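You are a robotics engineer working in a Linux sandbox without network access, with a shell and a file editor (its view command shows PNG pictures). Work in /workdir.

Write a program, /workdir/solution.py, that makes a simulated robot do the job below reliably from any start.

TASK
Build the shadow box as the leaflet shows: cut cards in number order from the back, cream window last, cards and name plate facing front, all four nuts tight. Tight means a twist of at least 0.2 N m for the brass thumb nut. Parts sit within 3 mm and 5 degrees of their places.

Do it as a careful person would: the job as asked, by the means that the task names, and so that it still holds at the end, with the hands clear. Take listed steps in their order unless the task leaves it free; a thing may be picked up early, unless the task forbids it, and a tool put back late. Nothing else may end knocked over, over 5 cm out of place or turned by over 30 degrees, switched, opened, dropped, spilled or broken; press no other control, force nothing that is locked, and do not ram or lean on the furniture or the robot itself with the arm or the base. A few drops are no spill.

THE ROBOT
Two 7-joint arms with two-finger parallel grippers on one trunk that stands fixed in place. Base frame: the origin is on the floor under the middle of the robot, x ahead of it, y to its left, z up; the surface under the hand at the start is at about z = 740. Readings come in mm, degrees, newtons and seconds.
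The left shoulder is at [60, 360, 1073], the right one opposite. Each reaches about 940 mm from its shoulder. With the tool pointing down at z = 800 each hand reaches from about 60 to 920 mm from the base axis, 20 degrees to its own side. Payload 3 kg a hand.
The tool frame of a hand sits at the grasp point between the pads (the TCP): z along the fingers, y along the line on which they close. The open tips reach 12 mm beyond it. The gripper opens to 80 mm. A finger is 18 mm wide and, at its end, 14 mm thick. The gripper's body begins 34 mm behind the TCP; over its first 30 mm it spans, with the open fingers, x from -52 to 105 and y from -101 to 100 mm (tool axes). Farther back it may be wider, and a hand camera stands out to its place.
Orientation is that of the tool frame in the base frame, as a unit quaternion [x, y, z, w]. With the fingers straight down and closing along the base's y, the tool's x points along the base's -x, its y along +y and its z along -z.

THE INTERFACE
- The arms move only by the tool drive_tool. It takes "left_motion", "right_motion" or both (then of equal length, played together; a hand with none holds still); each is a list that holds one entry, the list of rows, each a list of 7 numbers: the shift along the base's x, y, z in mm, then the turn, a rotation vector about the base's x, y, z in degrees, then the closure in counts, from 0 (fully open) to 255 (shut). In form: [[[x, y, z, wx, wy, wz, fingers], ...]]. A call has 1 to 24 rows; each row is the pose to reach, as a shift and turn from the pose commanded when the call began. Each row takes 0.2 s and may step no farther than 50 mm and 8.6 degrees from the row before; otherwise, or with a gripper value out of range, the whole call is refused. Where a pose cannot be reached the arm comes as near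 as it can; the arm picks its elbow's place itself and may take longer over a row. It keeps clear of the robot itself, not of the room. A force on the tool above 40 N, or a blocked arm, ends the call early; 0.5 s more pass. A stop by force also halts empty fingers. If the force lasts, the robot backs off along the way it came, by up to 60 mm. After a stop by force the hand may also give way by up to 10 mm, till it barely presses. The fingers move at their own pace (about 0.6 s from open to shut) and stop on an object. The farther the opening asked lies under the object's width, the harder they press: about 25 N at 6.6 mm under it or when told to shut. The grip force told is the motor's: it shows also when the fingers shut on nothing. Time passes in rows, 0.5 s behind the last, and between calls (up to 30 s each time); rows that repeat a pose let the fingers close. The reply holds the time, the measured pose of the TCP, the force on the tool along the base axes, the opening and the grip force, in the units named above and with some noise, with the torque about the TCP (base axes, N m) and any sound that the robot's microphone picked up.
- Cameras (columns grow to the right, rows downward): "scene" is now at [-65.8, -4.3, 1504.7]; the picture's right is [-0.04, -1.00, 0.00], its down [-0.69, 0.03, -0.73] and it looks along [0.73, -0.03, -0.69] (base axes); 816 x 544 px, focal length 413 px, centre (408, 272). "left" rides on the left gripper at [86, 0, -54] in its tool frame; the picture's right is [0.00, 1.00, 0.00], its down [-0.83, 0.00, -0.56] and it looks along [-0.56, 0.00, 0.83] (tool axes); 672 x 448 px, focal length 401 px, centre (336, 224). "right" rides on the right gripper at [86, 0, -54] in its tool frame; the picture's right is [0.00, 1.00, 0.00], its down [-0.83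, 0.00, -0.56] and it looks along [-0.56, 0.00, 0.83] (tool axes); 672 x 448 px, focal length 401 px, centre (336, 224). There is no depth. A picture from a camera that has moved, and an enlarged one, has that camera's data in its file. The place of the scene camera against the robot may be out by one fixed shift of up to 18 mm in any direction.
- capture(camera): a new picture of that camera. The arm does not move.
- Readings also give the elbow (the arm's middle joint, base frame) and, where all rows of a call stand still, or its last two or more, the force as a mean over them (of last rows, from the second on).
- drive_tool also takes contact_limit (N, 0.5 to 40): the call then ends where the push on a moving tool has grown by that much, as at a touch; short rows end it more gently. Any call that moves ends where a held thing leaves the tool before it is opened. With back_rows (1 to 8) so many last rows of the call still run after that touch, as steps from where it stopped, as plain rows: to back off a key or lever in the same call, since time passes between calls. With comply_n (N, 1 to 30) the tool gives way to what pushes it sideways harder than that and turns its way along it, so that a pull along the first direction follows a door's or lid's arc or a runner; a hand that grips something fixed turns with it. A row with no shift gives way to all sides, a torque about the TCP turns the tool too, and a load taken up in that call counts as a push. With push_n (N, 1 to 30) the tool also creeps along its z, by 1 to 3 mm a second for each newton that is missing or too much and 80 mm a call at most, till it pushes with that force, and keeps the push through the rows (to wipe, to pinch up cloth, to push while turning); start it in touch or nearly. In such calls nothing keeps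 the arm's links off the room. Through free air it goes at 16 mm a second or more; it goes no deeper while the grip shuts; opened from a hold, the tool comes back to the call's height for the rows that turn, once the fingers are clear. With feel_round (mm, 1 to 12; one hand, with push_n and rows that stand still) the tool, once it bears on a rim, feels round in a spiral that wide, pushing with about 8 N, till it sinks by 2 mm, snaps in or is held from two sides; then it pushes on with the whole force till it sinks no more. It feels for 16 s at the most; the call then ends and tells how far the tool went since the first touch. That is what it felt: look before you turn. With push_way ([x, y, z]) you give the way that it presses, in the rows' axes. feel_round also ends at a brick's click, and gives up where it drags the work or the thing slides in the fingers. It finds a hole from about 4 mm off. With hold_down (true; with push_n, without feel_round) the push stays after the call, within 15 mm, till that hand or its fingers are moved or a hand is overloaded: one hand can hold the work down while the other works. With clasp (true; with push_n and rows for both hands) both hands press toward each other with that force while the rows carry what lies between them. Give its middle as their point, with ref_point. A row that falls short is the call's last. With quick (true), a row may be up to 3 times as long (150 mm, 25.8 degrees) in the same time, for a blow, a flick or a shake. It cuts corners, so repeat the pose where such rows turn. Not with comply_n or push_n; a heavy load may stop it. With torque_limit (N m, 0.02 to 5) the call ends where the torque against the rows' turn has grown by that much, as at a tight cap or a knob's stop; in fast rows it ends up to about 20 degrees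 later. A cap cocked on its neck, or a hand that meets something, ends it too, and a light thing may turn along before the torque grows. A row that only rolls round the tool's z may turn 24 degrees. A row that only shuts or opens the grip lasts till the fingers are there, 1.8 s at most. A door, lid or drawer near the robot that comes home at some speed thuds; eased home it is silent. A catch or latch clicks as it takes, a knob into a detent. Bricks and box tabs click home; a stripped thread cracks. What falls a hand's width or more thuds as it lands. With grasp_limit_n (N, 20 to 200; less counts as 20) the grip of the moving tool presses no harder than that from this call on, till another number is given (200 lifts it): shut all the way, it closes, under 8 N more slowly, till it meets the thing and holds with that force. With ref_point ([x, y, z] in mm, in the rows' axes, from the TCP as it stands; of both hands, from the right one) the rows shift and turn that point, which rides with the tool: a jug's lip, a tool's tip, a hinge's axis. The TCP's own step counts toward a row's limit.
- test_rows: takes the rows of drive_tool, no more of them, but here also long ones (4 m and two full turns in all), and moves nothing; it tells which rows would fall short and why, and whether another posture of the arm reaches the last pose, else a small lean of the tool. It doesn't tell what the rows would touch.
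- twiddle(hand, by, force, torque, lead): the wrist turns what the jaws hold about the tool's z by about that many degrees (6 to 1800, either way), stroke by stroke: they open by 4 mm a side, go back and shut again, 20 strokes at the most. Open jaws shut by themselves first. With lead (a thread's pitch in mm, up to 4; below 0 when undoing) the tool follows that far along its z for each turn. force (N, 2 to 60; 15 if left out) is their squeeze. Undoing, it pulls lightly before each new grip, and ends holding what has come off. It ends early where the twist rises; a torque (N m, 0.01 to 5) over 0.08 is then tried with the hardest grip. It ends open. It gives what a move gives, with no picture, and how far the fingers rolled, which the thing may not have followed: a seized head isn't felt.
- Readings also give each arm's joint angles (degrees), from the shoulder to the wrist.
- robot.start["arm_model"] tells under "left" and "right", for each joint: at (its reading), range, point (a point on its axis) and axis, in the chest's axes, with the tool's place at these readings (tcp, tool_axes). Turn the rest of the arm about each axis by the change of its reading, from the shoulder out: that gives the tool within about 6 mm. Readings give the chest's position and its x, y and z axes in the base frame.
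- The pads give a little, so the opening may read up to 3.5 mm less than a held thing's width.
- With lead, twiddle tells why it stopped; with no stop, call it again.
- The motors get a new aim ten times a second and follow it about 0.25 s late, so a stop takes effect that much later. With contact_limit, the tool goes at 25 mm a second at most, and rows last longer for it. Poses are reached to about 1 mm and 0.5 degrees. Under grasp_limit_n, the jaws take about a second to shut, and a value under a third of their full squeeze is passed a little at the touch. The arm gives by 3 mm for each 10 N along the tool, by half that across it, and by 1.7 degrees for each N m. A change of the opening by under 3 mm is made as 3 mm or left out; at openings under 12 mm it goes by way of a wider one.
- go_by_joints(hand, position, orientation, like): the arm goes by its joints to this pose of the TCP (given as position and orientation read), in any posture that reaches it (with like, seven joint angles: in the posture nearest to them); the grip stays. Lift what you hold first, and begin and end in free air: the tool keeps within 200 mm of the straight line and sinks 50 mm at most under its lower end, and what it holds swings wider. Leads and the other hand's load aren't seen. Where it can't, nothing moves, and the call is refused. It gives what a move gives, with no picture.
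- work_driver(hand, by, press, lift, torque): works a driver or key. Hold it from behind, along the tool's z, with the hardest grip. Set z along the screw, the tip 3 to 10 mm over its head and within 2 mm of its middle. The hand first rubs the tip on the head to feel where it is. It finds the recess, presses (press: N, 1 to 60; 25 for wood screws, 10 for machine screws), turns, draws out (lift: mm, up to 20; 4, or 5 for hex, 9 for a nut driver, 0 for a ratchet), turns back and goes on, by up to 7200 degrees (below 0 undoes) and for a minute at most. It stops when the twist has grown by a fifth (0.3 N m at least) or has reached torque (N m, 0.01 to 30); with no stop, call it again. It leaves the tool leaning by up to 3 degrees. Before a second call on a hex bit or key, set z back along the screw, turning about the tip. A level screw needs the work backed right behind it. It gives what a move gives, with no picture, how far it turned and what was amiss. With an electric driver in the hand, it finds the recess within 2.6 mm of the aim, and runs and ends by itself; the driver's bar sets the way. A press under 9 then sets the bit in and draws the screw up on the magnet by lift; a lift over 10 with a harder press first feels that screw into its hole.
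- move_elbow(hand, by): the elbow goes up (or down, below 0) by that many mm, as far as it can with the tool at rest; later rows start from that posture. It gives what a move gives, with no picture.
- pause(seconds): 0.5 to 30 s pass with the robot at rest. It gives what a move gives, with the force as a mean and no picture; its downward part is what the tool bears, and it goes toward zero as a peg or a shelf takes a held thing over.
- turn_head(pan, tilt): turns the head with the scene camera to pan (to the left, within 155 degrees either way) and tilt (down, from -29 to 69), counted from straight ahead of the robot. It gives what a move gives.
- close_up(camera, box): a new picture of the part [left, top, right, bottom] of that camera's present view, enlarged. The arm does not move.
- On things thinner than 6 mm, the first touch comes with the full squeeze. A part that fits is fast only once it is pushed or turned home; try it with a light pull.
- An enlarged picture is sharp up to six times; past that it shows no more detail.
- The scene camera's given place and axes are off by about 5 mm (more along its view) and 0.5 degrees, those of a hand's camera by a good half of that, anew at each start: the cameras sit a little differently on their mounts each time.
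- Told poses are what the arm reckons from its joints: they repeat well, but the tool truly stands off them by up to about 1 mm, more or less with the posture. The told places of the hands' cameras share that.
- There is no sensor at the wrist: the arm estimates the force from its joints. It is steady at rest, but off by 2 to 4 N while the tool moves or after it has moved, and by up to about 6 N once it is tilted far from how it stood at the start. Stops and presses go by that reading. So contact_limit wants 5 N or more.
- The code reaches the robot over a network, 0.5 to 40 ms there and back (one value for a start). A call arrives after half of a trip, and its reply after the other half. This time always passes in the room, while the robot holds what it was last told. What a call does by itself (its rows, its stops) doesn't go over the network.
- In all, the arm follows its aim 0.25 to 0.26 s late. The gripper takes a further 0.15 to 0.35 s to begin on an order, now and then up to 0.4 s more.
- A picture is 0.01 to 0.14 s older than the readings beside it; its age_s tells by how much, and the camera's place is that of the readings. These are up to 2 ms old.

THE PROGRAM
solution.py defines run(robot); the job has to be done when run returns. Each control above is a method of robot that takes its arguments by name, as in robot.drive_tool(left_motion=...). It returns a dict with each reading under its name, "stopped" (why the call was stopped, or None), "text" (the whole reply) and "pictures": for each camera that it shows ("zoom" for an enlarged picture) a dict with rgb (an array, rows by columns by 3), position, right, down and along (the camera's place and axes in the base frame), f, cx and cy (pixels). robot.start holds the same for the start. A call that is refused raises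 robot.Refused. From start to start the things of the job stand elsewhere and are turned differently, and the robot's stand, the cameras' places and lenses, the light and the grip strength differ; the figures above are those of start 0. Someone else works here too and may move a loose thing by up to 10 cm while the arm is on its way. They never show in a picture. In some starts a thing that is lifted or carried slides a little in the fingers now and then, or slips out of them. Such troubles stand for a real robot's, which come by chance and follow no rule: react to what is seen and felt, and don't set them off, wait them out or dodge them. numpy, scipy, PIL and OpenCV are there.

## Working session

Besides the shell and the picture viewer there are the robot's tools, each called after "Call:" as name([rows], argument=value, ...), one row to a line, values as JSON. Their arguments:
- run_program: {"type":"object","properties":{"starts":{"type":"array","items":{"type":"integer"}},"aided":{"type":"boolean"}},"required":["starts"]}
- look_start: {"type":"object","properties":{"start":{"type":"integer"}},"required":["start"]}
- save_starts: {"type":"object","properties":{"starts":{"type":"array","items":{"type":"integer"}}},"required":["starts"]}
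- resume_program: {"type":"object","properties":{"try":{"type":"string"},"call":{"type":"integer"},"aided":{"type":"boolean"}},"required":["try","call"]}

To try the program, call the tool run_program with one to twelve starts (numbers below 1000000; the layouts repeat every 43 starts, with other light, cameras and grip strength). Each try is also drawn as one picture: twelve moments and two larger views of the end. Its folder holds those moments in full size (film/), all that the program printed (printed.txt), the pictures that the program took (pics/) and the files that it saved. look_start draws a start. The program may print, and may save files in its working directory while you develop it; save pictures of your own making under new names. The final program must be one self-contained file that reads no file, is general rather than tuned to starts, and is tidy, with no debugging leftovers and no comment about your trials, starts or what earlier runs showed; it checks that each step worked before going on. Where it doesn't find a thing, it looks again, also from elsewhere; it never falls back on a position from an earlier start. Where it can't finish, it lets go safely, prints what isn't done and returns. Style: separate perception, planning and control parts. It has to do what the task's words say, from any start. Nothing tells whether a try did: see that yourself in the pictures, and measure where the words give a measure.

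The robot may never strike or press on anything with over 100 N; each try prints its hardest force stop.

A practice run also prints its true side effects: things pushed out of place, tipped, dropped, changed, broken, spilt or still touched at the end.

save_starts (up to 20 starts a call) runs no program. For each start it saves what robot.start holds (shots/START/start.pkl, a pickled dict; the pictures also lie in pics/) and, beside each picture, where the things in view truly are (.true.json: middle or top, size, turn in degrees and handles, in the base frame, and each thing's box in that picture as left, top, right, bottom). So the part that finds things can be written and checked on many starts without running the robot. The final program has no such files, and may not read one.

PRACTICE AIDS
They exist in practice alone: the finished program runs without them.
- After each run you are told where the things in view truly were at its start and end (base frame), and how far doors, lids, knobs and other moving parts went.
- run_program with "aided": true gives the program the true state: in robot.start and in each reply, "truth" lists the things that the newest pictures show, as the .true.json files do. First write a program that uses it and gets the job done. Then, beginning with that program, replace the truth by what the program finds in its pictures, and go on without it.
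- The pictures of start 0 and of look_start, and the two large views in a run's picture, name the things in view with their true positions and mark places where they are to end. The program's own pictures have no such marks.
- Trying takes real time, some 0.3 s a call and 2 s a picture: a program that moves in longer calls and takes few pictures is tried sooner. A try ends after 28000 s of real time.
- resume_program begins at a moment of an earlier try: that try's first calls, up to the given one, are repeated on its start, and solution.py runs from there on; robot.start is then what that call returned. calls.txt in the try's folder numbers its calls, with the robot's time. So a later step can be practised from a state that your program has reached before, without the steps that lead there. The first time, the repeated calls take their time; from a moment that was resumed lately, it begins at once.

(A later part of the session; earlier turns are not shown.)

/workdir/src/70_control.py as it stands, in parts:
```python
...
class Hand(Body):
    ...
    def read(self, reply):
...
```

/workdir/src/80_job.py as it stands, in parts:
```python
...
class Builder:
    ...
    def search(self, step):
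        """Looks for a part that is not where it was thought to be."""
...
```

Call:
run_program(starts=[46,58,74,63,81,68])

```text
start 46: the program ran to its end; ended at 761 s after 512 calls; force stops 0; side effects: none; picture: runs/042_start46/film.png
truly, at the start (base frame, mm): shadow box base middle [760.0, -84.0, 814.0], turned -89.0 degrees; grooved side middle [765.0, 72.0, 808.0], turned 90.0 degrees; grooved side middle [765.0, -469.0, 814.0], turned -90.0 degrees; blue cut card middle [837.0, 187.0, 807.0], turned -90.0 degrees; yellow cut card middle [672.0, 187.0, 807.0], turned -90.0 degrees; purple cut card middle [767.0, 187.0, 807.0], turned -90.0 degrees; teal cut card middle [885.0, 187.0, 807.0], turned -90.0 degrees; beige cut card middle [720.0, 187.0, 807.0], turned -90.0 degrees; brown cut card middle [814.0, 187.0, 807.0], turned -90.0 degrees; red cut card middle [649.0, 187.0, 807.0], turned -90.0 degrees; white cut card middle [743.0, 187.0, 807.0], turned -90.0 degrees; pink cut card middle [861.0, 187.0, 807.0], turned -90.0 degrees; green cut card middle [696.0, 187.0, 808.0], turned -90.0 degrees; cream window card middle [790.0, 187.0, 808.0], turned -90.0 degrees; clear top plate middle [813.0, -338.0, 784.0], turned -90.0 degrees; brass name plate middle [660.0, -338.0, 769.0], turned -90.0 degrees
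truly, at the end (base frame, mm): shadow box base middle [485.0, -92.0, 814.0], turned -90.0 degrees; grooved side middle [493.0, -7.0, 818.0], turned 90.0 degrees; grooved side middle [494.0, -176.0, 818.0], turned -90.0 degrees; blue cut card middle [548.0, -93.0, 817.0], turned -90.0 degrees; yellow cut card middle [537.0, -92.0, 817.0], turned -90.0 degrees; purple cut card middle [526.0, -92.0, 817.0], turned -90.0 degrees; teal cut card middle [515.0, -91.0, 817.0], turned -90.0 degrees; beige cut card middle [504.0, -92.0, 817.0], turned -90.0 degrees; brown cut card middle [493.0, -92.0, 817.0], turned -90.0 degrees; red cut card middle [482.0, -91.0, 817.0], turned -90.0 degrees; white cut card middle [471.0, -91.0, 817.0], turned -90.0 degrees; pink cut card middle [460.0, -92.0, 817.0], turned -90.0 degrees; green cut card middle [449.0, -92.0, 817.0], turned -90.0 degrees; cream window card middle [438.0, -92.0, 817.0], turned -90.0 degrees; clear top plate middle [494.0, -91.0, 888.0], turned -90.0 degrees; brass name plate middle [409.0, -92.0, 766.0], turned -90.0 degrees
ft 1.6 force [ 0.6 -0.6  0.4] at [ 431.1 -180.   898.8]
[494 t=735] twiddle ['fingers rolled: 150.0', 'strokes: 2']
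[494 t=735] twiddle (150, 38) (150.0, None) force [ 1.5 -1.8  0. ] at [ 430.5 -178.8  898.4] roll 81.2
[499 t=738] track base () ['0498_scene', '0499_right'] 0.79 [493.27 -91.75   0.43] moved [ 0.06 -0.22 -0.08] 0.6s
[499 t=738] measure ['0498_scene', '0499_right'] sway [0.18 0.09 0.01] [0.4  0.21 0.26]
       nut 4 0.95 [-0.52  0.13  0.79 -0.01 -0.06 -0.01]
       base 0.89 [-0.97  0.48  0.    0.    0.    0.47]
       left side 0.0 [-1.68  0.48  0.    0.   -0.    0.47]
       right side 0.96 [ 0.55 -0.26  0.11 -0.07 -0.25  0.05]
[499 t=738] MARK install18
[499 t=738] ===== return_rack
[500 t=738] track rack (9, 3) ['0500_scene'] 0.92 [708.54 182.81  -2.96] moved [-0.14  0.34  0.04] 0.1s
[502 t=745] POSTURE drive_tool left [3.0, 9.7, 13.1, 140.8, -51.5, 9.4, 62.3] [191.0, 334.2, 1371.0] [558.7, 167.8, 906.4]
[503 t=745] track rack () ['0503_left'] 0.98 [707.52 183.38  -3.06] moved [-1.05  0.52 -0.1 ] 0.1s
[504 t=747] POSTURE drive_tool left [15.4, 28.6, -2.3, 128.1, -95.7, 3.2, 105.6] [277.0, 304.1, 1311.1] [557.6, 169.1, 792.3]
[505 t=749] POSTURE drive_tool left [11.0, 32.7, 2.6, 125.0, -104.7, 5.6, 113.4] [294.8, 311.1, 1294.1] [557.2, 169.4, 767.1]
[505 t=749] feel limit 10 left 0.1 force [-1.  -1.   1.4] at [557.2 169.4 767.1]
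[506 t=754] POSTURE drive_tool left [9.1, 37.8, 3.7, 117.8, -82.3, 6.8, 91.8] [315.0, 313.9, 1272.0] [621.3, 164.6, 766.5]
[507 t=755] POSTURE drive_tool left [9.4, 37.4, 3.4, 118.3, -83.1, 6.5, 92.8] [313.1, 313.0, 1274.2] [618.3, 164.8, 767.4]
[510 t=760] track rack (9, 3) ['0510_scene'] 0.95 [768.14 180.67  -0.6 ] moved [ 3.75 -4.71 -0.13] 0.2s
[510 t=760] MARK return_rack
[510 t=760] ===== inspect
[511 t=760] track base (9, 3) ['0511_scene'] 0.79 [493.5  -91.51   0.37] moved [ 1.19 -0.25 -0.53] 0.4s
[512 t=760] measure ['0512_scene'] sway [-0.09  0.1   0.03]
       base 0.94 [-0.28  0.06  0.    0.    0.    0.05]
       left side 0.92 [-0.3  -0.08 -0.17 -0.03  0.13 -0.08]
       right side 0.96 [-0.13 -0.51  0.11  0.01  0.08  0.52]
       name plate 0.99 [ 0.12 -0.09  0.06 -0.02  0.02 -0.02]
       top plate 0.91 [ 0.45  0.06 -0.52  0.19 -0.09  0.12]
       nut 1 0.87 [-0.11 -0.07 -0.05 -0.02 -0.01 -0.  ]
       nut 2 0.93 [ 0.27 -1.4   0.29  0.02  0.03 -0.  ]
       nut 3 0.93 [-0.1  -0.   -0.06 -0.    0.02 -0.  ]
       nut 4 0.9 [ 0.02  0.   -0.02 -0.02  0.01  0.  ]
[512 t=760] MARK inspect
[512 t=760] BUILT

start 58: the program ran to its end; ended at 739 s after 501 calls; force stops 0; side effects: none; picture: runs/042_start58/film.png
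truly, at the start (base frame, mm): shadow box base middle [639.0, -88.0, 814.0], turned 84.0 degrees; grooved side middle [715.0, 72.0, 808.0], turned 90.0 degrees; grooved side middle [715.0, -469.0, 814.0], turned -90.0 degrees; blue cut card middle [787.0, 187.0, 807.0], turned -90.0 degrees; yellow cut card middle [622.0, 187.0, 807.0], turned -90.0 degrees; purple cut card middle [717.0, 187.0, 807.0], turned -90.0 degrees; teal cut card middle [835.0, 187.0, 807.0], turned -90.0 degrees; beige cut card middle [670.0, 187.0, 807.0], turned -90.0 degrees; brown cut card middle [764.0, 187.0, 807.0], turned -90.0 degrees; red cut card middle [599.0, 187.0, 807.0], turned -90.0 degrees; white cut card middle [693.0, 187.0, 807.0], turned -90.0 degrees; pink cut card middle [811.0, 187.0, 807.0], turned -90.0 degrees; green cut card middle [646.0, 187.0, 808.0], turned -90.0 degrees; cream window card middle [740.0, 187.0, 808.0], turned -90.0 degrees; clear top plate middle [763.0, -338.0, 784.0], turned -90.0 degrees; brass name plate middle [610.0, -338.0, 769.0], turned -90.0 degrees
truly, at the end (base frame, mm): shadow box base middle [532.0, -90.0, 814.0], turned -90.0 degrees; grooved side middle [540.0, -6.0, 818.0], turned 90.0 degrees; grooved side middle [540.0, -174.0, 818.0], turned -90.0 degrees; blue cut card middle [595.0, -90.0, 817.0], turned -90.0 degrees; yellow cut card middle [584.0, -90.0, 817.0], turned -90.0 degrees; purple cut card middle [573.0, -91.0, 817.0], turned -90.0 degrees; teal cut card middle [562.0, -91.0, 817.0], turned -90.0 degrees; beige cut card middle [552.0, -91.0, 817.0], turned -90.0 degrees; brown cut card middle [540.0, -91.0, 817.0], turned -90.0 degrees; red cut card middle [530.0, -90.0, 817.0], turned -90.0 degrees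; white cut card middle [519.0, -91.0, 817.0], turned -90.0 degrees; pink cut card middle [507.0, -91.0, 817.0], turned -90.0 degrees; green cut card middle [497.0, -89.0, 817.0], turned -90.0 degrees; cream window card middle [486.0, -90.0, 817.0], turned -90.0 degrees; clear top plate middle [540.0, -90.0, 888.0], turned -90.0 degrees; brass name plate middle [456.0, -89.0, 766.0], turned -90.0 degrees
track base () ['0486_scene', '0487_right'] 0.88 [540.33 -89.63  -0.07] moved [ 0.14 -0.36 -0.03] 0.7s
[487 t=720] measure ['0486_scene', '0487_right'] sway [ 0.09 -0.02  0.04] [0.05 0.11 0.45]
       nut 4 0.98 [ 0.08  1.23 -0.59 -0.17 -0.27 -0.  ]
       base 0.91 [-0.35  0.1   0.    0.    0.    0.08]
       left side 1.0 [-0.13  0.03  0.08 -0.04 -0.09  0.06]
       right side 0.92 [ 0.13 -0.03  0.07  0.02  0.05  0.06]
[489 t=722] feel limit 7 left 0.0 force [0.3 0.3 0.5] at [ 478.4 -177.9  905.1]
[490 t=724] STOPPED drive_tool stopped in row 2 (right hand): the force on the tool changed by as much as was asked; the commanded pose now l [379.8, 499.8, 1000.0] [477.9, -177.8, 899.9]
[491 t=725] STOPPED drive_tool stopped in row 1 (right hand): the force on the tool changed by as much as was asked; the commanded pose now l [379.8, 499.8, 1000.0] [477.9, -177.8, 899.9]
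[491 t=725] feel limit 5.0 left 1.8 force [0.2 0.1 1.1] at [ 477.9 -177.8  899.9]
[492 t=732] twiddle ['fingers rolled: 150.0', 'strokes: 2']
[492 t=732] twiddle (150, 38) (150.0, None) force [-0.9  0.2  0.5] at [ 477.4 -176.1  899.4] roll 84.1
[497 t=735] track base () ['0496_scene', '0497_right'] 0.91 [540.07 -89.54   0.03] moved [ 0.09 -0.01  0.01] 0.6s
[497 t=735] measure ['0496_scene', '0497_right'] sway [-0.04 -0.1   0.03] [ 0.08 -0.28  0.31]
       nut 4 0.96 [-0.28  0.05  0.63 -0.01 -0.14 -0.  ]
       base 0.96 [-0.1   0.17  0.    0.    0.   -0.  ]
       left side 1.0 [-0.39  0.26  0.11  0.01  0.07  0.08]
       right side 0.95 [ 0.26 -0.32  0.22 -0.01 -0.02  0.04]
[497 t=735] MARK install18
[497 t=735] ===== return_rack
[498 t=735] track rack (9, 3) ['0498_scene'] 0.96 [704.41 184.47  -1.92] moved [-0.79  0.11 -0.04] 0.1s
[498 t=735] MARK return_rack
[498 t=735] ===== inspect
[500 t=739] track base (9, 3) ['0500_scene'] 0.9 [540.25 -89.28  -0.04] moved [ 0.28  0.1  -0.06] 0.4s
[501 t=739] measure ['0501_scene'] sway [-0.14 -0.01 -0.03]
       base 0.91 [-0.08  0.07  0.    0.    0.    0.05]
       left side 0.92 [-0.24 -0.09 -0.06 -0.01 -0.02 -0.09]
       right side 0.97 [-0.   -0.03 -0.11 -0.01 -0.01  0.05]
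       name plate 1.0 [ 0.04  0.18  0.03  0.02  0.01 -0.15]
       top plate 0.89 [ 0.3  -0.08 -0.23 -0.12 -0.06  0.01]
       nut 1 0.94 [0.   0.15 0.03 0.02 0.01 0.  ]
       nut 2 0.91 [ 0.01  0.02  0.01 -0.02 -0.03 -0.  ]
       nut 3 0.97 [-0.19  0.11 -0.04  0.02 -0.01 -0.  ]
       nut 4 0.96 [-0.1   0.01 -0.03 -0.05  0.02 -0.  ]
[501 t=739] MARK inspect
[501 t=739] BUILT

start 74: the program ran to its end; ended at 181 s after 107 calls; force stops 0; side effects: none; picture: runs/042_start74/film.png
truly, at the start (base frame, mm): shadow box base middle [757.0, -200.0, 814.0], turned -92.0 degrees; grooved side middle [765.0, -28.0, 808.0], turned 90.0 degrees; grooved side middle [765.0, -569.0, 814.0], turned -90.0 degrees; blue cut card middle [837.0, 87.0, 807.0], turned -90.0 degrees; yellow cut card middle [672.0, 87.0, 807.0], turned -90.0 degrees; purple cut card middle [767.0, 87.0, 807.0], turned -90.0 degrees; teal cut card middle [885.0, 87.0, 807.0], turned -90.0 degrees; beige cut card middle [720.0, 87.0, 807.0], turned -90.0 degrees; brown cut card middle [814.0, 87.0, 807.0], turned -90.0 degrees; red cut card middle [649.0, 87.0, 807.0], turned -90.0 degrees; white cut card middle [743.0, 87.0, 807.0], turned -90.0 degrees; pink cut card middle [861.0, 87.0, 807.0], turned -90.0 degrees; green cut card middle [696.0, 87.0, 808.0], turned -90.0 degrees; cream window card middle [790.0, 87.0, 808.0], turned -90.0 degrees; clear top plate middle [813.0, -438.0, 784.0], turned -90.0 degrees; brass name plate middle [660.0, -438.0, 769.0], turned -90.0 degrees
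truly, at the end (base frame, mm): shadow box base middle [466.0, -190.0, 814.0], turned -90.0 degrees; grooved side middle [692.0, -36.0, 822.0], turned 91.0 degrees; grooved side middle [765.0, -569.0, 814.0], turned -90.0 degrees; blue cut card middle [838.0, 87.0, 807.0], turned -90.0 degrees; yellow cut card middle [672.0, 87.0, 807.0], turned -90.0 degrees; purple cut card middle [767.0, 87.0, 807.0], turned -90.0 degrees; teal cut card middle [883.0, 87.0, 807.0], turned -90.0 degrees; beige cut card middle [720.0, 87.0, 807.0], turned -90.0 degrees; brown cut card middle [814.0, 87.0, 807.0], turned -90.0 degrees; red cut card middle [649.0, 87.0, 807.0], turned -90.0 degrees; white cut card middle [743.0, 87.0, 807.0], turned -90.0 degrees; pink cut card middle [861.0, 87.0, 807.0], turned -90.0 degrees; green cut card middle [696.0, 87.0, 808.0], turned -90.0 degrees; cream window card middle [790.0, 87.0, 808.0], turned -90.0 degrees; clear top plate middle [813.0, -438.0, 784.0], turned -90.0 degrees; brass name plate middle [660.0, -438.0, 769.0], turned -90.0 degrees
ght'] sway [-0.03 -0.1   0.15] [-0.   -0.3   0.43]
       left side 0.99 [-0.12 -0.02 -0.15  0.02  0.19  0.04]
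       rack 0.9 [ 0.05 -0.17  0.    0.    0.   -0.05]
[47 t=105] feel limit 8 left 0.7 force [ 2.6  0.4 -1.6] at [764.6 -27.9 856.8]
[50 t=108] grip [(23.9, 22.5)]
[53 t=112] STOPPED drive_tool stopped in row 3 (right hand): the held thing left the tool; the commanded pose is now the measured one [380.1, 499.5, 999.3] [641.1, -52.2, 1014.7]
[53 t=112] drive_tool ['heard: thud', 'stopped in row 3 (right hand): the held thing left the tool; the commanded pose is now the measured one']
Trying again: stopped in row 3 (right hand): the held thing left the tool; the commanded pose is now the measured one.
[53 t=112] SETBACK stopped in row 3 (right hand): the held thing left the tool; the commanded pose is now the measured one
[65 t=129] measure ['0060_scene', '0062_right', '0064_right'] sway [ 0.29 -0.04 -0.02] [0.32 0.11 0.08]
       left side 0.36 [0. 0. 0. 0. 0. 0.]
[65 t=129] search_seat left side 0.21 [  -1.5 -112.    12.     0.     0.     0. ]
Trying again: the left side is not to be found.
[65 t=129] SETBACK the left side is not to be found
[75 t=143] measure ['0069_scene', '0071_right', '0073_right'] sway [ 0.27  0.   -0.03] [ 0.12 -0.04 -0.09]
       left side 0.37 [0. 0. 0. 0. 0. 0.]
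[75 t=143] search_seat left side 0.24 [  -1.5 -112.    12.     0.     0.     0. ]
Trying again: the left side is not to be found.
[75 t=143] SETBACK the left side is not to be found
[84 t=154] measure ['0079_scene', '0081_right', '0083_right'] sway [ 0.12  0.02 -0.06] [-0.07  0.55 -0.  ]
       left side 0.37 [0. 0. 0. 0. 0. 0.]
[84 t=154] search_seat left side 0.25 [  -1.5 -112.    12.     0.     0.     0. ]
Trying again: the left side is not to be found.
[84 t=154] SETBACK the left side is not to be found
[94 t=168] measure ['0088_scene', '0090_right', '0092_right'] sway [ 0.22 -0.02 -0.  ] [ 0.27  0.39 -0.07]
       left side 0.37 [0. 0. 0. 0. 0. 0.]
[94 t=168] search_seat left side 0.24 [  -1.5 -112.    12.     0.     0.     0. ]
Trying again: the left side is not to be found.
[94 t=168] SETBACK the left side is not to be found
[103 t=179] measure ['0098_scene', '0100_right', '0102_right'] sway [ 0.42 -0.05  0.03] [ 0.49  0.07 -0.05]
       left side 0.4 [0. 0. 0. 0. 0. 0.]
[103 t=179] search_seat left side 0.24 [  -1.5 -112.    12.     0.     0.     0. ]
[103 t=179] GAVE UP the left side is not to be found
[104 t=179] SETBACK the left side is not to be found

start 63: the program ran to its end; ended at 726 s after 484 calls; force stops 0; side effects: none; picture: runs/042_start63/film.png
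truly, at the start (base frame, mm): shadow box base middle [699.0, -138.0, 814.0], turned -98.0 degrees; grooved side middle [715.0, 22.0, 808.0], turned 90.0 degrees; grooved side middle [715.0, -519.0, 814.0], turned -90.0 degrees; blue cut card middle [787.0, 137.0, 807.0], turned -90.0 degrees; yellow cut card middle [622.0, 137.0, 807.0], turned -90.0 degrees; purple cut card middle [717.0, 137.0, 807.0], turned -90.0 degrees; teal cut card middle [835.0, 137.0, 807.0], turned -90.0 degrees; beige cut card middle [670.0, 137.0, 807.0], turned -90.0 degrees; brown cut card middle [764.0, 137.0, 807.0], turned -90.0 degrees; red cut card middle [599.0, 137.0, 807.0], turned -90.0 degrees; white cut card middle [693.0, 137.0, 807.0], turned -90.0 degrees; pink cut card middle [811.0, 137.0, 807.0], turned -90.0 degrees; green cut card middle [646.0, 137.0, 808.0], turned -90.0 degrees; cream window card middle [740.0, 137.0, 808.0], turned -90.0 degrees; clear top plate middle [763.0, -388.0, 784.0], turned -90.0 degrees; brass name plate middle [610.0, -388.0, 769.0], turned -90.0 degrees
truly, at the end (base frame, mm): shadow box base middle [482.0, -140.0, 814.0], turned -90.0 degrees; grooved side middle [490.0, -55.0, 818.0], turned 90.0 degrees; grooved side middle [491.0, -224.0, 818.0], turned -90.0 degrees; blue cut card middle [545.0, -141.0, 817.0], turned -90.0 degrees; yellow cut card middle [534.0, -140.0, 817.0], turned -90.0 degrees; purple cut card middle [523.0, -139.0, 817.0], turned -90.0 degrees; teal cut card middle [512.0, -140.0, 817.0], turned -90.0 degrees; beige cut card middle [501.0, -139.0, 817.0], turned -90.0 degrees; brown cut card middle [490.0, -140.0, 817.0], turned -90.0 degrees; red cut card middle [479.0, -139.0, 817.0], turned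 -90.0 degrees; white cut card middle [468.0, -140.0, 817.0], turned -90.0 degrees; pink cut card middle [457.0, -140.0, 817.0], turned -90.0 degrees; green cut card middle [446.0, -140.0, 817.0], turned -90.0 degrees; cream window card middle [436.0, -140.0, 817.0], turned -90.0 degrees; clear top plate middle [490.0, -140.0, 888.0], turned -90.0 degrees; brass name plate middle [406.0, -140.0, 766.0], turned -90.0 degrees

[461 t=690] measure ['0460_scene', '0461_right'] sway [0.23 0.1  0.09] [-0.05 -0.06  0.32]
       nut 4 0.98 [ 0.13  0.92 -0.43 -0.13 -0.02  0.  ]
       base 0.96 [-0.52  0.13  0.    0.    0.   -0.06]
       left side 0.3 [-0.44  0.14  0.   -0.    0.   -0.06]
       right side 0.84 [ 0.63  0.15  0.11  0.07  0.13 -0.07]
[463 t=693] feel limit 7 left -0.3 force [1.8 0.4 1.3] at [ 427.7 -227.4  904.6]
[464 t=694] STOPPED drive_tool stopped in row 2 (right hand): the force on the tool changed by as much as was asked; the commanded pose now l [379.8, 499.9, 999.8] [427.7, -227.2, 899.6]
[465 t=695] feel limit 5.0 left 2.7 force [1.  0.2 1.2] at [ 428.  -227.1  900.6]
[466 t=702] twiddle ['fingers rolled: 150.0', 'strokes: 2']
[466 t=702] twiddle (150, 38) (150.0, None) force [0.7 1.  1.5] at [ 427.5 -225.5  900.5] roll 74.0
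[471 t=705] track base () ['0470_scene', '0471_right'] 0.89 [ 490.44 -139.53    0.05] moved [0.59 0.15 0.21] 0.6s
[471 t=705] measure ['0470_scene', '0471_right'] sway [ 0.13  0.09 -0.02] [ 0.27 -0.04  0.33]
       nut 4 0.96 [-0.44  0.2   0.39 -0.15 -0.16  0.01]
       base 0.73 [-0.7   0.03  0.    0.    0.    0.07]
       left side 0.0 [-0.8   0.03  0.    0.   -0.    0.07]
       right side 0.95 [ 0.74 -0.06  0.12 -0.01 -0.06 -0.02]
[471 t=705] MARK install18
[471 t=705] ===== return_rack
[472 t=705] track rack (9, 3) ['0472_scene'] 0.94 [699.14 133.43  -2.63] moved [-0.66  0.2   0.01] 0.1s
[475 t=712] track rack () ['0475_left'] 0.99 [697.56 132.27  -2.61] moved [-1.53 -1.24  0.02] 0.1s
[477 t=716] feel limit 10 left -0.6 force [0.5 2.5 0.5] at [547.4 117.  766.4]
[482 t=725] track rack (9, 3) ['0482_scene'] 0.98 [720.43 132.72  -0.77] moved [ 4.76 -2.55 -0.3 ] 0.2s
[482 t=725] MARK return_rack
[482 t=725] ===== inspect
[483 t=725] track base (9, 3) ['0483_scene'] 0.85 [ 491.19 -139.52    0.02] moved [ 1.45 -0.01 -0.1 ] 0.5s
[484 t=725] measure ['0484_scene'] sway [ 0.07 -0.19 -0.2 ]
       base 0.88 [-0.24  0.12  0.    0.    0.    0.04]
       left side 0.92 [ 0.11 -0.05 -0.08  0.08 -0.02 -0.15]
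       right side 0.95 [ 0.12 -0.05  0.03 -0.02  0.03  0.04]
       name plate 0.91 [ 0.08  0.02  0.02 -0.01  0.    0.05]
       top plate 0.82 [ 0.17 -0.05 -0.48 -0.11 -0.1  -0.08]
       nut 1 0.91 [-0.14 -0.04 -0.05 -0.01 -0.02 -0.  ]
       nut 2 0.89 [-0.01  0.1  -0.02 -0.02  0.01 -0.  ]
       nut 3 0.9 [-0.05 -0.07 -0.09 -0.    0.04  0.  ]
       nut 4 0.94 [-0.15 -0.04 -0.11 -0.03  0.04  0.  ]
[484 t=725] MARK inspect
[484 t=725] BUILT

start 81: the program ran to its end; ended at 733 s after 505 calls; force stops 0; side effects: none; picture: runs/042_start81/film.png
truly, at the start (base frame, mm): shadow box base middle [713.0, -90.0, 814.0], turned 99.0 degrees; grooved side middle [715.0, 72.0, 808.0], turned 90.0 degrees; grooved side middle [715.0, -469.0, 814.0], turned -90.0 degrees; blue cut card middle [787.0, 187.0, 807.0], turned -90.0 degrees; yellow cut card middle [622.0, 187.0, 807.0], turned -90.0 degrees; purple cut card middle [717.0, 187.0, 807.0], turned -90.0 degrees; teal cut card middle [835.0, 187.0, 807.0], turned -90.0 degrees; beige cut card middle [670.0, 187.0, 807.0], turned -90.0 degrees; brown cut card middle [764.0, 187.0, 807.0], turned -90.0 degrees; red cut card middle [599.0, 187.0, 807.0], turned -90.0 degrees; white cut card middle [693.0, 187.0, 807.0], turned -90.0 degrees; pink cut card middle [811.0, 187.0, 807.0], turned -90.0 degrees; green cut card middle [646.0, 187.0, 808.0], turned -90.0 degrees; cream window card middle [740.0, 187.0, 808.0], turned -90.0 degrees; clear top plate middle [763.0, -338.0, 784.0], turned -90.0 degrees; brass name plate middle [610.0, -338.0, 769.0], turned -90.0 degrees
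truly, at the end (base frame, mm): shadow box base middle [530.0, -89.0, 814.0], turned -90.0 degrees; grooved side middle [537.0, -5.0, 818.0], turned 90.0 degrees; grooved side middle [537.0, -173.0, 818.0], turned -90.0 degrees; blue cut card middle [592.0, -90.0, 817.0], turned -90.0 degrees; yellow cut card middle [581.0, -90.0, 817.0], turned -90.0 degrees; purple cut card middle [570.0, -89.0, 817.0], turned -90.0 degrees; teal cut card middle [559.0, -89.0, 817.0], turned -90.0 degrees; beige cut card middle [548.0, -89.0, 817.0], turned -90.0 degrees; brown cut card middle [537.0, -89.0, 817.0], turned -90.0 degrees; red cut card middle [526.0, -89.0, 817.0], turned -90.0 degrees; white cut card middle [515.0, -88.0, 817.0], turned -90.0 degrees; pink cut card middle [504.0, -88.0, 817.0], turned -90.0 degrees; green cut card middle [494.0, -88.0, 817.0], turned -90.0 degrees; cream window card middle [482.0, -88.0, 817.0], turned -90.0 degrees; clear top plate middle [537.0, -89.0, 888.0], turned -90.0 degrees; brass name plate middle [454.0, -89.0, 766.0], turned -90.0 degrees
 base () ['0490_scene', '0491_right'] 0.74 [537.45 -89.42   0.14] moved [-0.98 -0.32  0.04] 0.7s
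[491 t=713] measure ['0490_scene', '0491_right'] sway [-0.04 -0.06  0.17] [ 0.14 -0.22  0.1 ]
       nut 4 0.98 [ 0.01  0.28 -0.64 -0.16 -0.02 -0.  ]
       base 0.94 [ 0.35  0.2   0.    0.    0.   -0.08]
       left side 0.35 [ 0.47  0.21 -0.   -0.   -0.   -0.08]
       right side 0.93 [-0.41  0.25 -0.4   0.05 -0.08  0.14]
[493 t=716] feel limit 7 left -0.2 force [0.5 0.7 1. ] at [ 475.5 -176.6  904.9]
[494 t=717] STOPPED drive_tool stopped in row 2 (right hand): the force on the tool changed by as much as was asked; the commanded pose now l [379.8, 499.8, 1000.4] [475.6, -176.5, 900.1]
[495 t=718] STOPPED drive_tool stopped in row 1 (right hand): the force on the tool changed by as much as was asked; the commanded pose now l [379.8, 499.8, 1000.4] [475.6, -176.5, 900.1]
[495 t=718] feel limit 5.0 left 2.0 force [0.6 1.1 1. ] at [ 475.6 -176.5  900.1]
[496 t=726] twiddle ['fingers rolled: 150.0', 'strokes: 2']
[496 t=726] twiddle (150, 38) (150.0, None) force [ 0.7 -0.7  0.8] at [ 475.5 -175.8  899.8] roll 84.6
[501 t=729] track base () ['0500_scene', '0501_right'] 0.84 [537.57 -89.29  -0.05] moved [-0.23 -0.07 -0.11] 0.6s
[501 t=729] measure ['0500_scene', '0501_right'] sway [-0.19 -0.05  0.22] [-0.22  0.15  0.1 ]
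       nut 4 0.96 [-0.01 -0.02  0.68 -0.06 -0.02  0.  ]
       base 0.74 [0.16 0.21 0.   0.   0.   0.16]
       left side 0.0 [-0.09  0.2  -0.    0.    0.    0.16]
       right side 0.96 [-0.06 -0.25  0.32 -0.04  0.07  0.02]
[501 t=729] MARK install18
[501 t=729] ===== return_rack
[502 t=729] track rack (9, 3) ['0502_scene'] 0.97 [715.06 186.04   0.11] moved [-1.41 -0.07  0.03] 0.1s
[502 t=729] MARK return_rack
[502 t=729] ===== inspect
[504 t=732] track base (9, 3) ['0504_scene'] 0.84 [537.53 -89.54   0.  ] moved [-0.19 -0.45 -0.12] 0.5s
[505 t=732] measure ['0505_scene'] sway [-0.08 -0.04  0.32]
       base 0.9 [-0.03 -0.12  0.    0.    0.   -0.  ]
       left side 0.9 [ 0.1  -0.26 -0.21 -0.05 -0.08 -0.07]
       right side 0.95 [-0.13  0.06  0.09  0.04  0.06  0.15]
       name plate 0.99 [ 0.24 -0.18  0.06  0.02 -0.01  0.06]
       top plate 0.78 [ 0.06 -0.2  -0.34 -0.22 -0.23 -0.14]
       nut 1 0.96 [ 0.07 -0.27  0.06  0.03 -0.    0.  ]
       nut 2 0.89 [ 0.04  0.53 -0.03 -0.02  0.01 -0.  ]
       nut 3 0.84 [-0.17 -0.09 -0.08 -0.04  0.06 -0.  ]
       nut 4 0.93 [ 0.08 -0.18  0.06 -0.05  0.03 -0.  ]
[505 t=732] MARK inspect
[505 t=732] BUILT

start 68: the program ran to its end; ended at 686 s after 478 calls; force stops 0; side effects: none; picture: runs/042_start68/film.png
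truly, at the start (base frame, mm): shadow box base middle [612.0, -184.0, 814.0], turned 164.0 degrees; grooved side middle [665.0, -28.0, 808.0], turned 90.0 degrees; grooved side middle [665.0, -569.0, 814.0], turned -90.0 degrees; blue cut card middle [737.0, 87.0, 807.0], turned -90.0 degrees; yellow cut card middle [572.0, 87.0, 807.0], turned -90.0 degrees; purple cut card middle [667.0, 87.0, 807.0], turned -90.0 degrees; teal cut card middle [785.0, 87.0, 807.0], turned -90.0 degrees; beige cut card middle [620.0, 87.0, 807.0], turned -90.0 degrees; brown cut card middle [714.0, 87.0, 807.0], turned -90.0 degrees; red cut card middle [549.0, 87.0, 807.0], turned -90.0 degrees; white cut card middle [643.0, 87.0, 807.0], turned -90.0 degrees; pink cut card middle [761.0, 87.0, 807.0], turned -90.0 degrees; green cut card middle [596.0, 87.0, 808.0], turned -90.0 degrees; cream window card middle [690.0, 87.0, 808.0], turned -90.0 degrees; clear top plate middle [713.0, -438.0, 784.0], turned -90.0 degrees; brass name plate middle [560.0, -438.0, 769.0], turned -90.0 degrees
truly, at the end (base frame, mm): shadow box base middle [479.0, -190.0, 814.0], turned -90.0 degrees; grooved side middle [487.0, -106.0, 818.0], turned 90.0 degrees; grooved side middle [487.0, -274.0, 818.0], turned -90.0 degrees; blue cut card middle [542.0, -191.0, 817.0], turned -90.0 degrees; yellow cut card middle [531.0, -190.0, 817.0], turned -90.0 degrees; purple cut card middle [520.0, -190.0, 817.0], turned -90.0 degrees; teal cut card middle [509.0, -189.0, 817.0], turned -89.0 degrees; beige cut card middle [498.0, -191.0, 817.0], turned -90.0 degrees; brown cut card middle [487.0, -190.0, 817.0], turned -90.0 degrees; red cut card middle [477.0, -191.0, 817.0], turned -90.0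 degrees; white cut card middle [465.0, -191.0, 817.0], turned -90.0 degrees; pink cut card middle [454.0, -191.0, 817.0], turned -90.0 degrees; green cut card middle [444.0, -191.0, 817.0], turned -90.0 degrees; cream window card middle [432.0, -191.0, 817.0], turned -90.0 degrees; clear top plate middle [487.0, -190.0, 888.0], turned -90.0 degrees; brass name plate middle [403.0, -190.0, 766.0], turned -90.0 degrees
', '0464_right'] 0.84 [ 487.29 -189.67    0.3 ] moved [ 0.15 -0.5  -0.01] 0.7s
[464 t=667] measure ['0463_scene', '0464_right'] sway [-0.19 -0.   -0.  ] [-0.06 -0.22  0.43]
       nut 4 0.97 [ 0.13  0.4  -0.75  0.   -0.01  0.  ]
       base 0.94 [-0.2   0.11  0.    0.    0.   -0.01]
       left side 0.5 [-0.33  0.04 -0.09 -0.02  0.11 -0.1 ]
       right side 0.84 [ 0.13 -0.04 -0.1   0.04  0.03  0.05]
[466 t=670] feel limit 7 left -0.2 force [-1.1  0.5 -1.5] at [ 424.6 -278.4  905.1]
[467 t=671] STOPPED drive_tool stopped in row 2 (right hand): the force on the tool changed by as much as was asked; the commanded pose now l [379.7, 500.3, 1000.1] [424.8, -277.6, 900.3]
[468 t=672] STOPPED drive_tool stopped in row 1 (right hand): the force on the tool changed by as much as was asked; the commanded pose now l [379.7, 500.3, 1000.1] [424.8, -277.6, 900.3]
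[468 t=672] feel limit 5.0 left 2.0 force [-0.8  1.3 -0.8] at [ 424.8 -277.6  900.3]
[469 t=680] twiddle ['fingers rolled: 150.0', 'strokes: 2']
[469 t=680] twiddle (150, 38) (150.0, None) force [-1.8  0.6 -2.1] at [ 424.6 -276.2  899.6] roll 67.1
[474 t=682] track base () ['0473_scene', '0474_right'] 0.89 [ 486.87 -189.77    0.25] moved [-0.22 -0.2  -0.04] 0.6s
[474 t=682] measure ['0473_scene', '0474_right'] sway [-0.15 -0.18 -0.06] [-0.01 -0.18  0.49]
       nut 4 0.97 [-0.17  0.28  0.58 -0.05 -0.07  0.01]
       base 0.96 [-0.43  0.57  0.    0.    0.    0.28]
       left side 0.0 [-0.85  0.57 -0.   -0.   -0.    0.28]
       right side 0.94 [ 0.19 -0.32  0.21 -0.07 -0.01 -0.02]
[474 t=682] MARK install18
[474 t=682] ===== return_rack
[475 t=682] track rack (9, 3) ['0475_scene'] 0.99 [665.93  86.52   0.13] moved [-1.01 -0.13  0.04] 0.1s
[475 t=682] MARK return_rack
[475 t=682] ===== inspect
[477 t=686] track base (9, 3) ['0477_scene'] 0.87 [ 487.1  -190.32    0.26] moved [ 0.65 -1.13 -0.27] 0.5s
[478 t=686] measure ['0478_scene'] sway [ 0.12 -0.14  0.3 ]
       base 0.97 [-0.14 -0.07  0.    0.    0.   -0.06]
       left side 0.94 [ 0.14  0.01 -0.05  0.04 -0.05  0.03]
       right side 0.95 [-0.06 -0.37 -0.01  0.03  0.1   0.3 ]
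       name plate 0.95 [-0.    0.15 -0.01  0.    0.01 -0.09]
       top plate 0.83 [-0.37 -0.1   0.33 -0.28 -0.12 -0.17]
       nut 1 0.91 [-0.06 -0.04 -0.01  0.   -0.01  0.  ]
       nut 2 0.9 [-0.02  0.83 -0.17 -0.05  0.   -0.  ]
       nut 3 0.91 [-0.13  0.07 -0.1  -0.    0.    0.  ]
       nut 4 0.96 [-0.14  0.1  -0.07 -0.04  0.03  0.  ]
[478 t=686] MARK inspect
[478 t=686] BUILT
```

```bash
cd /workdir; grep -h "SETBACK" runs/042*/printed.txt | cut -c1-200; sed -n '/===== install0/,/SETBACK/p' runs/042_start74/printed.txt | cut -c1-220; ls runs/042_start74 runs/042_start74/pics | head -80; sed -n 44,60p runs/042_start74/calls.txt | cut -c1-400
```

```text
[214 t=341] SETBACK another card leaned against the brown card 6
[483 t=720] SETBACK the nut 4 does not go in
[160 t=265] SETBACK the purple card 3 does not go in
[53 t=112] SETBACK stopped in row 3 (right hand): the held thing left the tool; the commanded pose is now the measured one
[65 t=129] SETBACK the left side is not to be found
[75 t=143] SETBACK the left side is not to be found
[84 t=154] SETBACK the left side is not to be found
[94 t=168] SETBACK the left side is not to be found
[104 t=179] SETBACK the left side is not to be found
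[155 t=261] SETBACK the fingers met something at the purple card 3
[165 t=270] SETBACK another card leaned against the purple card 3
[41 t=93] ===== install0 left side
[45 t=102] track rack () ['0044_scene', '0045_right'] 0.97 [766.5   87.24   0.13] moved [0.45 0.23 0.03] 0.1s
[45 t=102] measure ['0044_scene', '0045_right'] sway [-0.03 -0.1   0.15] [-0.   -0.3   0.43]
       left side 0.99 [-0.12 -0.02 -0.15  0.02  0.19  0.04]
       rack 0.9 [ 0.05 -0.17  0.    0.    0.   -0.05]
[47 t=105] feel limit 8 left 0.7 force [ 2.6  0.4 -1.6] at [764.6 -27.9 856.8]
[50 t=108] grip [(23.9, 22.5)]
[53 t=112] STOPPED drive_tool stopped in row 3 (right hand): the held thing left the tool; the commanded pose is now the measured one [380.1, 499.5, 999.3] [641.1, -52.2, 1014.7]
[53 t=112] drive_tool ['heard: thud', 'stopped in row 3 (right hand): the held thing left the tool; the commanded pose is now the measured one']
Trying again: stopped in row 3 (right hand): the held thing left the tool; the commanded pose is now the measured one.
[53 t=112] SETBACK stopped in row 3 (right hand): the held thing left the tool; the commanded pose is now the measured one
runs/042_start74:
calls.txt
film
film.png
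mark_bring_base.pkl
mark_survey.pkl
o
pics
printed.txt
solution.py
v

runs/042_start74/pics:
000_left.json
000_left.png
000_right.json
000_right.png
000_scene.json
000_scene.png
008_scene.json
008_scene.png
009_zoom.json
009_zoom.png
010_zoom.json
010_zoom.png
011_zoom.json
011_zoom.png
014_left.json
014_left.png
016_left.json
016_left.png
019_left.json
019_left.png
021_left.json
021_left.png
027_right.json
027_right.png
029_right.json
029_right.png
032_right.json
032_right.png
034_right.json
034_right.png
037_zoom.json
037_zoom.png
040_left.json
040_left.png
041_right.json
041_right.png
051_zoom.json
051_zoom.png
055_zoom.json
055_zoom.png
056_right.json
056_right.png
067_scene.json
067_scene.png
074_zoom.json
074_zoom.png
076_right.json
076_right.png
079_right.json
079_right.png
081_scene.json
081_scene.png
084_zoom.json
084_zoom.png
086_right.json
086_right.png
089_right.json
089_right.png
092_scene.json
092_scene.png
095_zoom.json
095_zoom.png
097_right.json
097_right.png
100_right.json
100_right.png
102_scene.json
44 101.7 s close_up
45 101.7 s capture
46 103.1 s drive_tool
47 104.6 s drive_tool
48 106.4 s drive_tool
49 107.1 s drive_tool
50 107.9 s drive_tool
51 110.0 s drive_tool
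52 111.5 s drive_tool
53 112.5 s drive_tool
54 112.5 s capture
55 113.3 s drive_tool
56 114.4 s drive_tool
57 115.1 s drive_tool
58 115.8 s drive_tool
59 119.3 s drive_tool
60 119.3 s close_up
```

View /workdir/runs/042_start74/film.png

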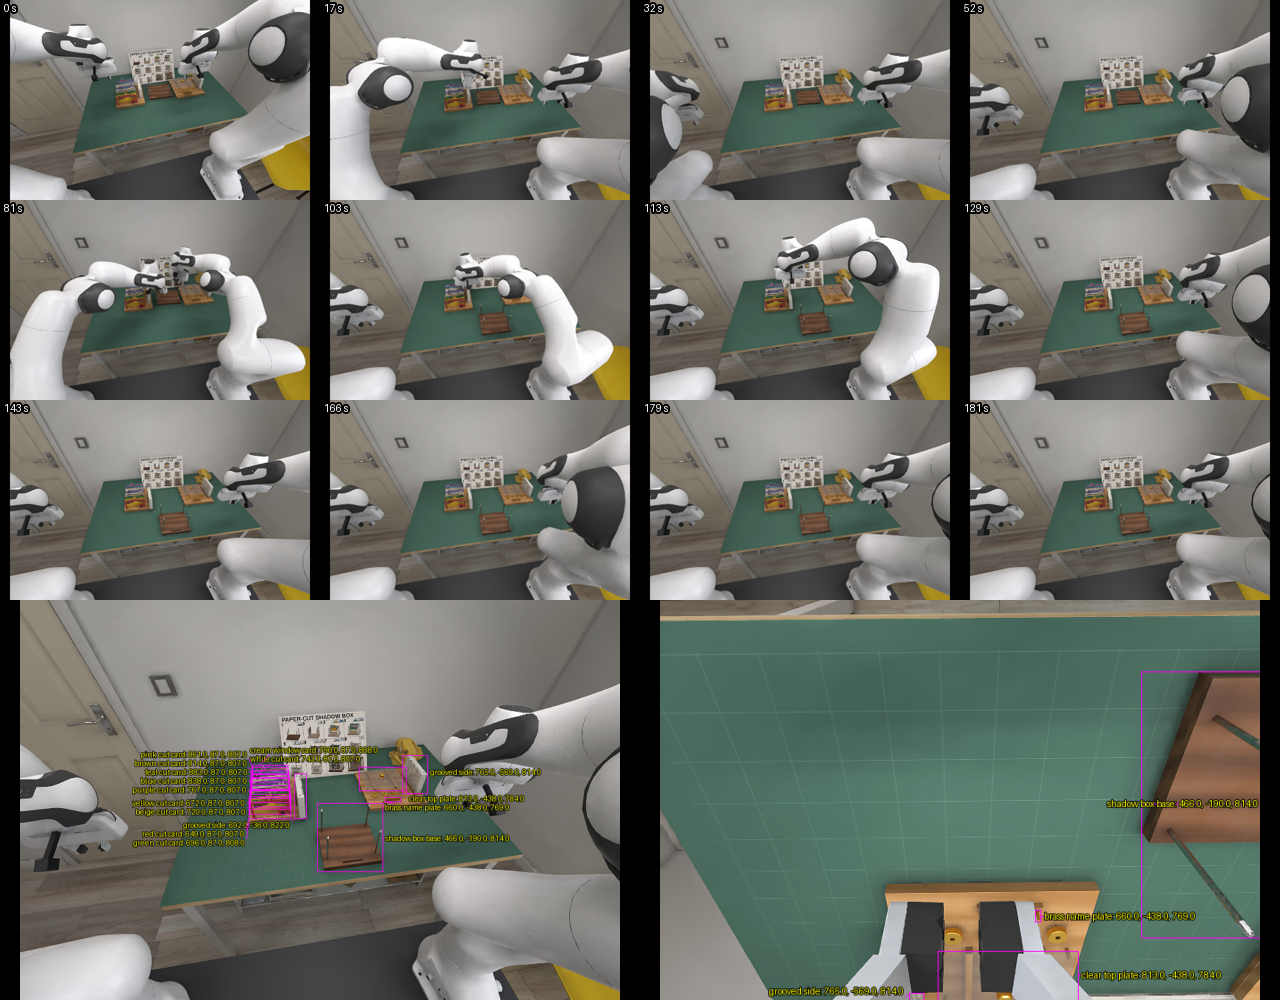

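```bash
cd /workdir; cat > t_sl.py <<'E'
import re,glob,sys,numpy as np
for f in sorted(glob.glob('runs/03[047]*/printed.txt')+glob.glob('runs/04[1-9]*/printed.txt')+glob.glob('runs/0[5-9]*/printed.txt')):
    L=open(f).read().split('\n'); out=[]; part=None; held=False; n=0
    for i,l in enumerate(L):
        m=re.search(r'===== install\d+ (.*)',l)
        if m: part=m.group(1); held=False
        if part and '] grip [' in l: held=True
        if part and 'left the tool' in l and 'STOPPED' in l: out.append(f'DROP {part}')
        if held and '] measure' in l:
            m=re.match(r'\s+(.*?) ([\d.]+) \[(.*)\]',L[i+1]); held=False
            if m and m.group(1)==part:
                n+=1
                v=np.array(m.group(3).split(),float)
                if np.abs(v[:3]).max()>2.2 or np.abs(v[3:]).max()>1.5: out.append(f'{part}:{np.round(v,1).tolist()}')
    print(f.split('/')[1],n,*out,sep='\n      ')
E
python3 t_sl.py; for s in 46 58 63 68 81; do grep -B14 "SETBACK" runs/042_start$s/printed.txt | cut -c1-200; echo ----- $s; done
```

```text
030_start18
      20
      name plate:[-2.3, -0.4, -0.6, -0.2, 7.9, 0.3]
      top plate:[-0.3, -0.2, 2.2, -0.0, -1.4, 1.0]
      top plate:[-0.6, -0.0, 4.3, 0.0, 0.5, 0.1]
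030_start4
      22
      pink card 9:[0.1, 3.1, -3.6, 1.7, -0.0, 0.2]
      green card 10:[-0.3, -3.8, -2.9, -2.0, 0.1, 0.0]
      name plate:[-0.0, 0.1, -0.8, 0.3, 9.5, 0.3]
      top plate:[-0.5, 0.3, -5.7, 0.0, 0.1, -0.2]
      top plate:[0.2, 0.2, 4.6, -0.2, -0.2, -0.0]
      top plate:[1.3, 0.1, 4.0, -0.1, 0.1, -0.2]
      top plate:[-0.9, 0.2, 4.9, -0.1, 0.5, -0.1]
034_start18
      23
      name plate:[-0.5, -0.3, -0.2, -0.4, 2.0, -0.5]
034_start24
      23
      name plate:[-1.6, -0.0, -0.4, -0.1, 8.2, -0.2]
      nut 3:[-0.3, 0.1, -4.5, -0.0, -0.1, -0.0]
037_start1
      19
      name plate:[-1.8, -0.0, 0.0, -0.2, 8.6, -0.7]
037_start21
      19
      name plate:[-2.0, 0.1, -0.6, -0.2, 9.5, 0.3]
037_start31
      0
037_start33
      20
      beige card 5:[-0.1, -6.0, -3.2, -3.3, 0.0, 0.0]
      name plate:[-1.9, -0.0, -0.6, 0.3, 9.3, -0.3]
041_start4
      23
      blue card 1:[0.3, 4.5, -3.4, 2.8, 0.0, 0.3]
      yellow card 2:[-0.6, 0.0, -2.6, -0.2, 0.5, 0.1]
041_start53
      23
      blue card 1:[-0.0, 9.3, -4.5, 4.2, -0.2, 0.1]
      purple card 3:[-0.5, -4.1, -3.1, -2.6, -0.1, 0.2]
      pink card 9:[0.1, 9.0, -3.9, 4.7, -0.2, 0.2]
      nut 1:[0.1, 0.6, -1.2, -1.8, -0.1, -0.0]
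042_start46
      19
      top plate:[-0.8, 0.2, -3.8, 0.0, 0.3, 0.4]
042_start58
      19
      teal card 4:[-0.6, 3.6, -2.8, 2.2, 0.3, 0.0]
      green card 10:[-0.6, -5.4, -3.0, -3.2, 0.4, 0.1]
      nut 1:[-0.1, 0.2, -2.4, -2.8, -0.1, -0.0]
042_start63
      19
      red card 7:[-1.2, 1.5, -6.4, 1.0, 0.6, -0.1]
      pink card 9:[-0.0, 4.5, -3.8, 2.3, -0.1, 0.1]
      nut 1:[-0.0, -3.5, -0.1, -0.3, 0.4, 0.0]
042_start68
      19
042_start74
      1
      DROP left side
042_start81
      19
       base 0.96 [ 0.32 -0.41  0.    0.    0.    0.08]
       left side 0.99 [-0.43 -0.31  0.31  0.06  0.07 -0.  ]
       right side 0.98 [ 0.2   0.06 -0.33 -0.26  0.01  0.04]
[207 t=330] MARK install6
[207 t=330] ===== install7 brown card 6
[210 t=335] track rack () ['0209_scene', '0210_left'] 0.87 [708.24 183.08  -3.  ] moved [-0.7   0.21  0.01] 0.3s
[210 t=335] measure ['0209_scene', '0210_left'] sway [-0.15  0.36  0.49] [ 0.17 -0.11  0.19]
       brown card 6 0.98 [-0.33 -0.14  0.04  0.02 -0.04  0.02]
       rack 0.89 [-0.12 -0.13  0.    0.    0.   -0.01]
       cream window 0.98 [ 0.18  0.24 -0.22  0.03  4.15  0.16]
[212 t=339] STOPPED drive_tool stopped in row 2 (left hand): the force on the tool changed by as much as was asked; the commanded pose now li [753.1, 232.8, 875.2] [380.0, -500.0, 1000.4]
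[213 t=340] STOPPED drive_tool stopped in row 1 (left hand): the force on the tool changed by as much as was asked; the commanded pose now li [753.3, 232.7, 875.1] [380.0, -500.0, 1000.4]
[213 t=340] feel limit 5 left 1.6 force [-1.7  0.5  1.5] at [753.3 232.7 875.1]
Trying again: another card leaned against the brown card 6.
[214 t=341] SETBACK another card leaned against the brown card 6
--
       tray 0.94 [ 0.1  -0.14  0.    0.    0.    0.01]
[471 t=706] feel limit 8 left 0.1 force [ 1.  -1.   0.1] at [ 710.  -410.   772.9]
[474 t=708] grip [(25.1, 41.6)]
[479 t=715] track base () ['0478_scene', '0479_right'] 0.66 [494.45 -91.51   0.5 ] moved [0.68 0.27 0.16] 0.6s
[479 t=715] measure ['0478_scene', '0479_right'] sway [0.29 0.16 0.08] [-0.47 -0.02  0.43]
       nut 4 0.98 [ 0.47  0.61  0.28  0.11 -0.12  0.  ]
       base 0.89 [-0.81 -0.01  0.    0.    0.   -0.03]
       left side 0.45 [-0.76 -0.01  0.   -0.    0.   -0.03]
       right side 0.9 [-0.67  0.98 -0.64 -0.05  0.32 -0.79]
[481 t=718] feel limit 7 left 0.5 force [ 0.4 -0.3 -0.5] at [ 433.5 -180.   904.7]
[482 t=719] STOPPED drive_tool stopped in row 2 (right hand): the force on the tool changed by as much as was asked; the commanded pose now l [379.9, 499.4, 999.7] [433.4, -180.0, 903.0]
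[483 t=720] STOPPED drive_tool stopped in row 2 (right hand): the force on the tool changed by as much as was asked; the commanded pose now l [379.8, 499.4, 999.7] [433.1, -179.9, 902.9]
[483 t=720] feel limit 5.0 left 5.7 force [ 0.9 -1.  -0.4] at [ 433.1 -179.9  902.9]
Trying again: the nut 4 does not go in.
[483 t=720] SETBACK the nut 4 does not go in
----- 46
       white card 8 1.0 [ 0.11 -0.29 -0.06 -0.04  0.54  0.11]
       cream window 1.0 [-0.04 -0.19 -0.28 -0.01  0.54 -0.02]
[149 t=251] feel limit 8 left -0.1 force [-1.   0.9 -0.5] at [718.7 135.7 864.4]
[152 t=253] grip [(1.3, 37.0)]
[157 t=260] track base () ['0156_scene', '0157_left'] 0.95 [540.02 -89.57  -0.09] moved [-0.04  0.31 -0.  ] 0.4s
[157 t=260] measure ['0156_scene', '0157_left'] sway [-0.19 -0.21  0.18] [-0.03 -0.1   0.3 ]
       purple card 3 0.93 [-0.83  0.11  0.08  0.27  0.53  0.12]
       base 0.91 [0.21 0.09 0.   0.   0.   0.01]
       left side 0.99 [-0.13  0.22  0.34  0.03 -0.01  0.05]
       right side 0.97 [-0.24  0.11  0.08  0.1   0.04  0.06]
[159 t=264] STOPPED drive_tool stopped in row 7 (left hand): the force on the tool changed by as much as was asked; the commanded pose now li [573.4, -136.2, 986.7] [379.9, -500.2, 999.5]
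[160 t=265] STOPPED drive_tool stopped in row 3 (left hand): the force on the tool changed by as much as was asked; the commanded pose now li [573.1, -136.1, 986.7] [379.9, -500.2, 999.5]
[160 t=265] feel limit 7 left 15.0 force [ 2.7 -3.  -0.1] at [ 573.1 -136.1  986.7]
Trying again: the purple card 3 does not go in.
[160 t=265] SETBACK the purple card 3 does not go in
----- 58
----- 63
----- 68
[145 t=247] MARK install3
[145 t=247] ===== install4 purple card 3
[148 t=251] track rack () ['0147_scene', '0148_left'] 0.9 [716.01 186.09   0.09] moved [-0.06 -0.72  0.  ] 0.2s
[148 t=251] measure ['0147_scene', '0148_left'] sway [ 0.02 -0.03  0.39] [-0.53  0.07 -0.23]
       purple card 3 0.99 [-1.07  0.09  0.04 -0.02  1.23 -0.14]
       rack 0.9 [-0.43 -0.11  0.    0.    0.    0.  ]
       white card 8 0.93 [-0.29 -0.35  0.03  0.01 -0.34  0.11]
       cream window 0.92 [ 0.2  -0.2  -0.37  0.01 -0.38 -0.03]
[150 t=255] STOPPED drive_tool stopped in row 5 (left hand): the force on the tool changed by as much as was asked; the commanded pose now li [716.8, 134.5, 875.1] [380.6, -499.9, 999.9]
[151 t=256] STOPPED drive_tool stopped in row 3 (left hand): the force on the tool changed by as much as was asked; the commanded pose now li [715.7, 134.7, 874.7] [380.5, -500.0, 1000.0]
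[151 t=256] feel limit 8 left 10.5 force [-1.2  0.4  0.3] at [715.7 134.7 874.7]
[153 t=259] STOPPED drive_tool stopped in row 2 (left hand): the force on the tool changed by as much as was asked; the commanded pose now li [724.8, 134.3, 875.5] [380.5, -499.9, 1000.0]
[154 t=260] feel limit 5 left 2.0 force [ 0.4 -1.   3.4] at [725.2 134.  875.2]
Trying again: the fingers met something at the purple card 3.
[155 t=261] SETBACK the fingers met something at the purple card 3
[161 t=265] track rack () ['0160_scene', '0161_left'] 0.9 [715.83 186.34   0.1 ] moved [0.25 0.37 0.  ] 0.1s
[161 t=265] measure ['0160_scene', '0161_left'] sway [ 0.02  0.62 -0.02] [ 0.08 -0.04  0.38]
       purple card 3 0.88 [ 0.18 -0.07  0.64  0.06 -0.31  0.27]
       rack 0.9 [-0.26 -0.12  0.    0.    0.    0.03]
       white card 8 0.91 [-0.41  0.14  0.53 -0.03  1.3  -0.04]
       cream window 0.85 [-1.36 -0.03 -0.46 -0.08 -2.88 -0.  ]
[163 t=268] STOPPED drive_tool stopped in row 2 (left hand): the force on the tool changed by as much as was asked; the commanded pose now li [719.0, 134.6, 875.3] [380.5, -500.0, 1000.0]
[164 t=269] feel limit 5 left 1.4 force [-0.5  1.7  3.4] at [719.3 134.7 875.2]
Trying again: another card leaned against the purple card 3.
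[165 t=270] SETBACK another card leaned against the purple card 3
----- 81
```

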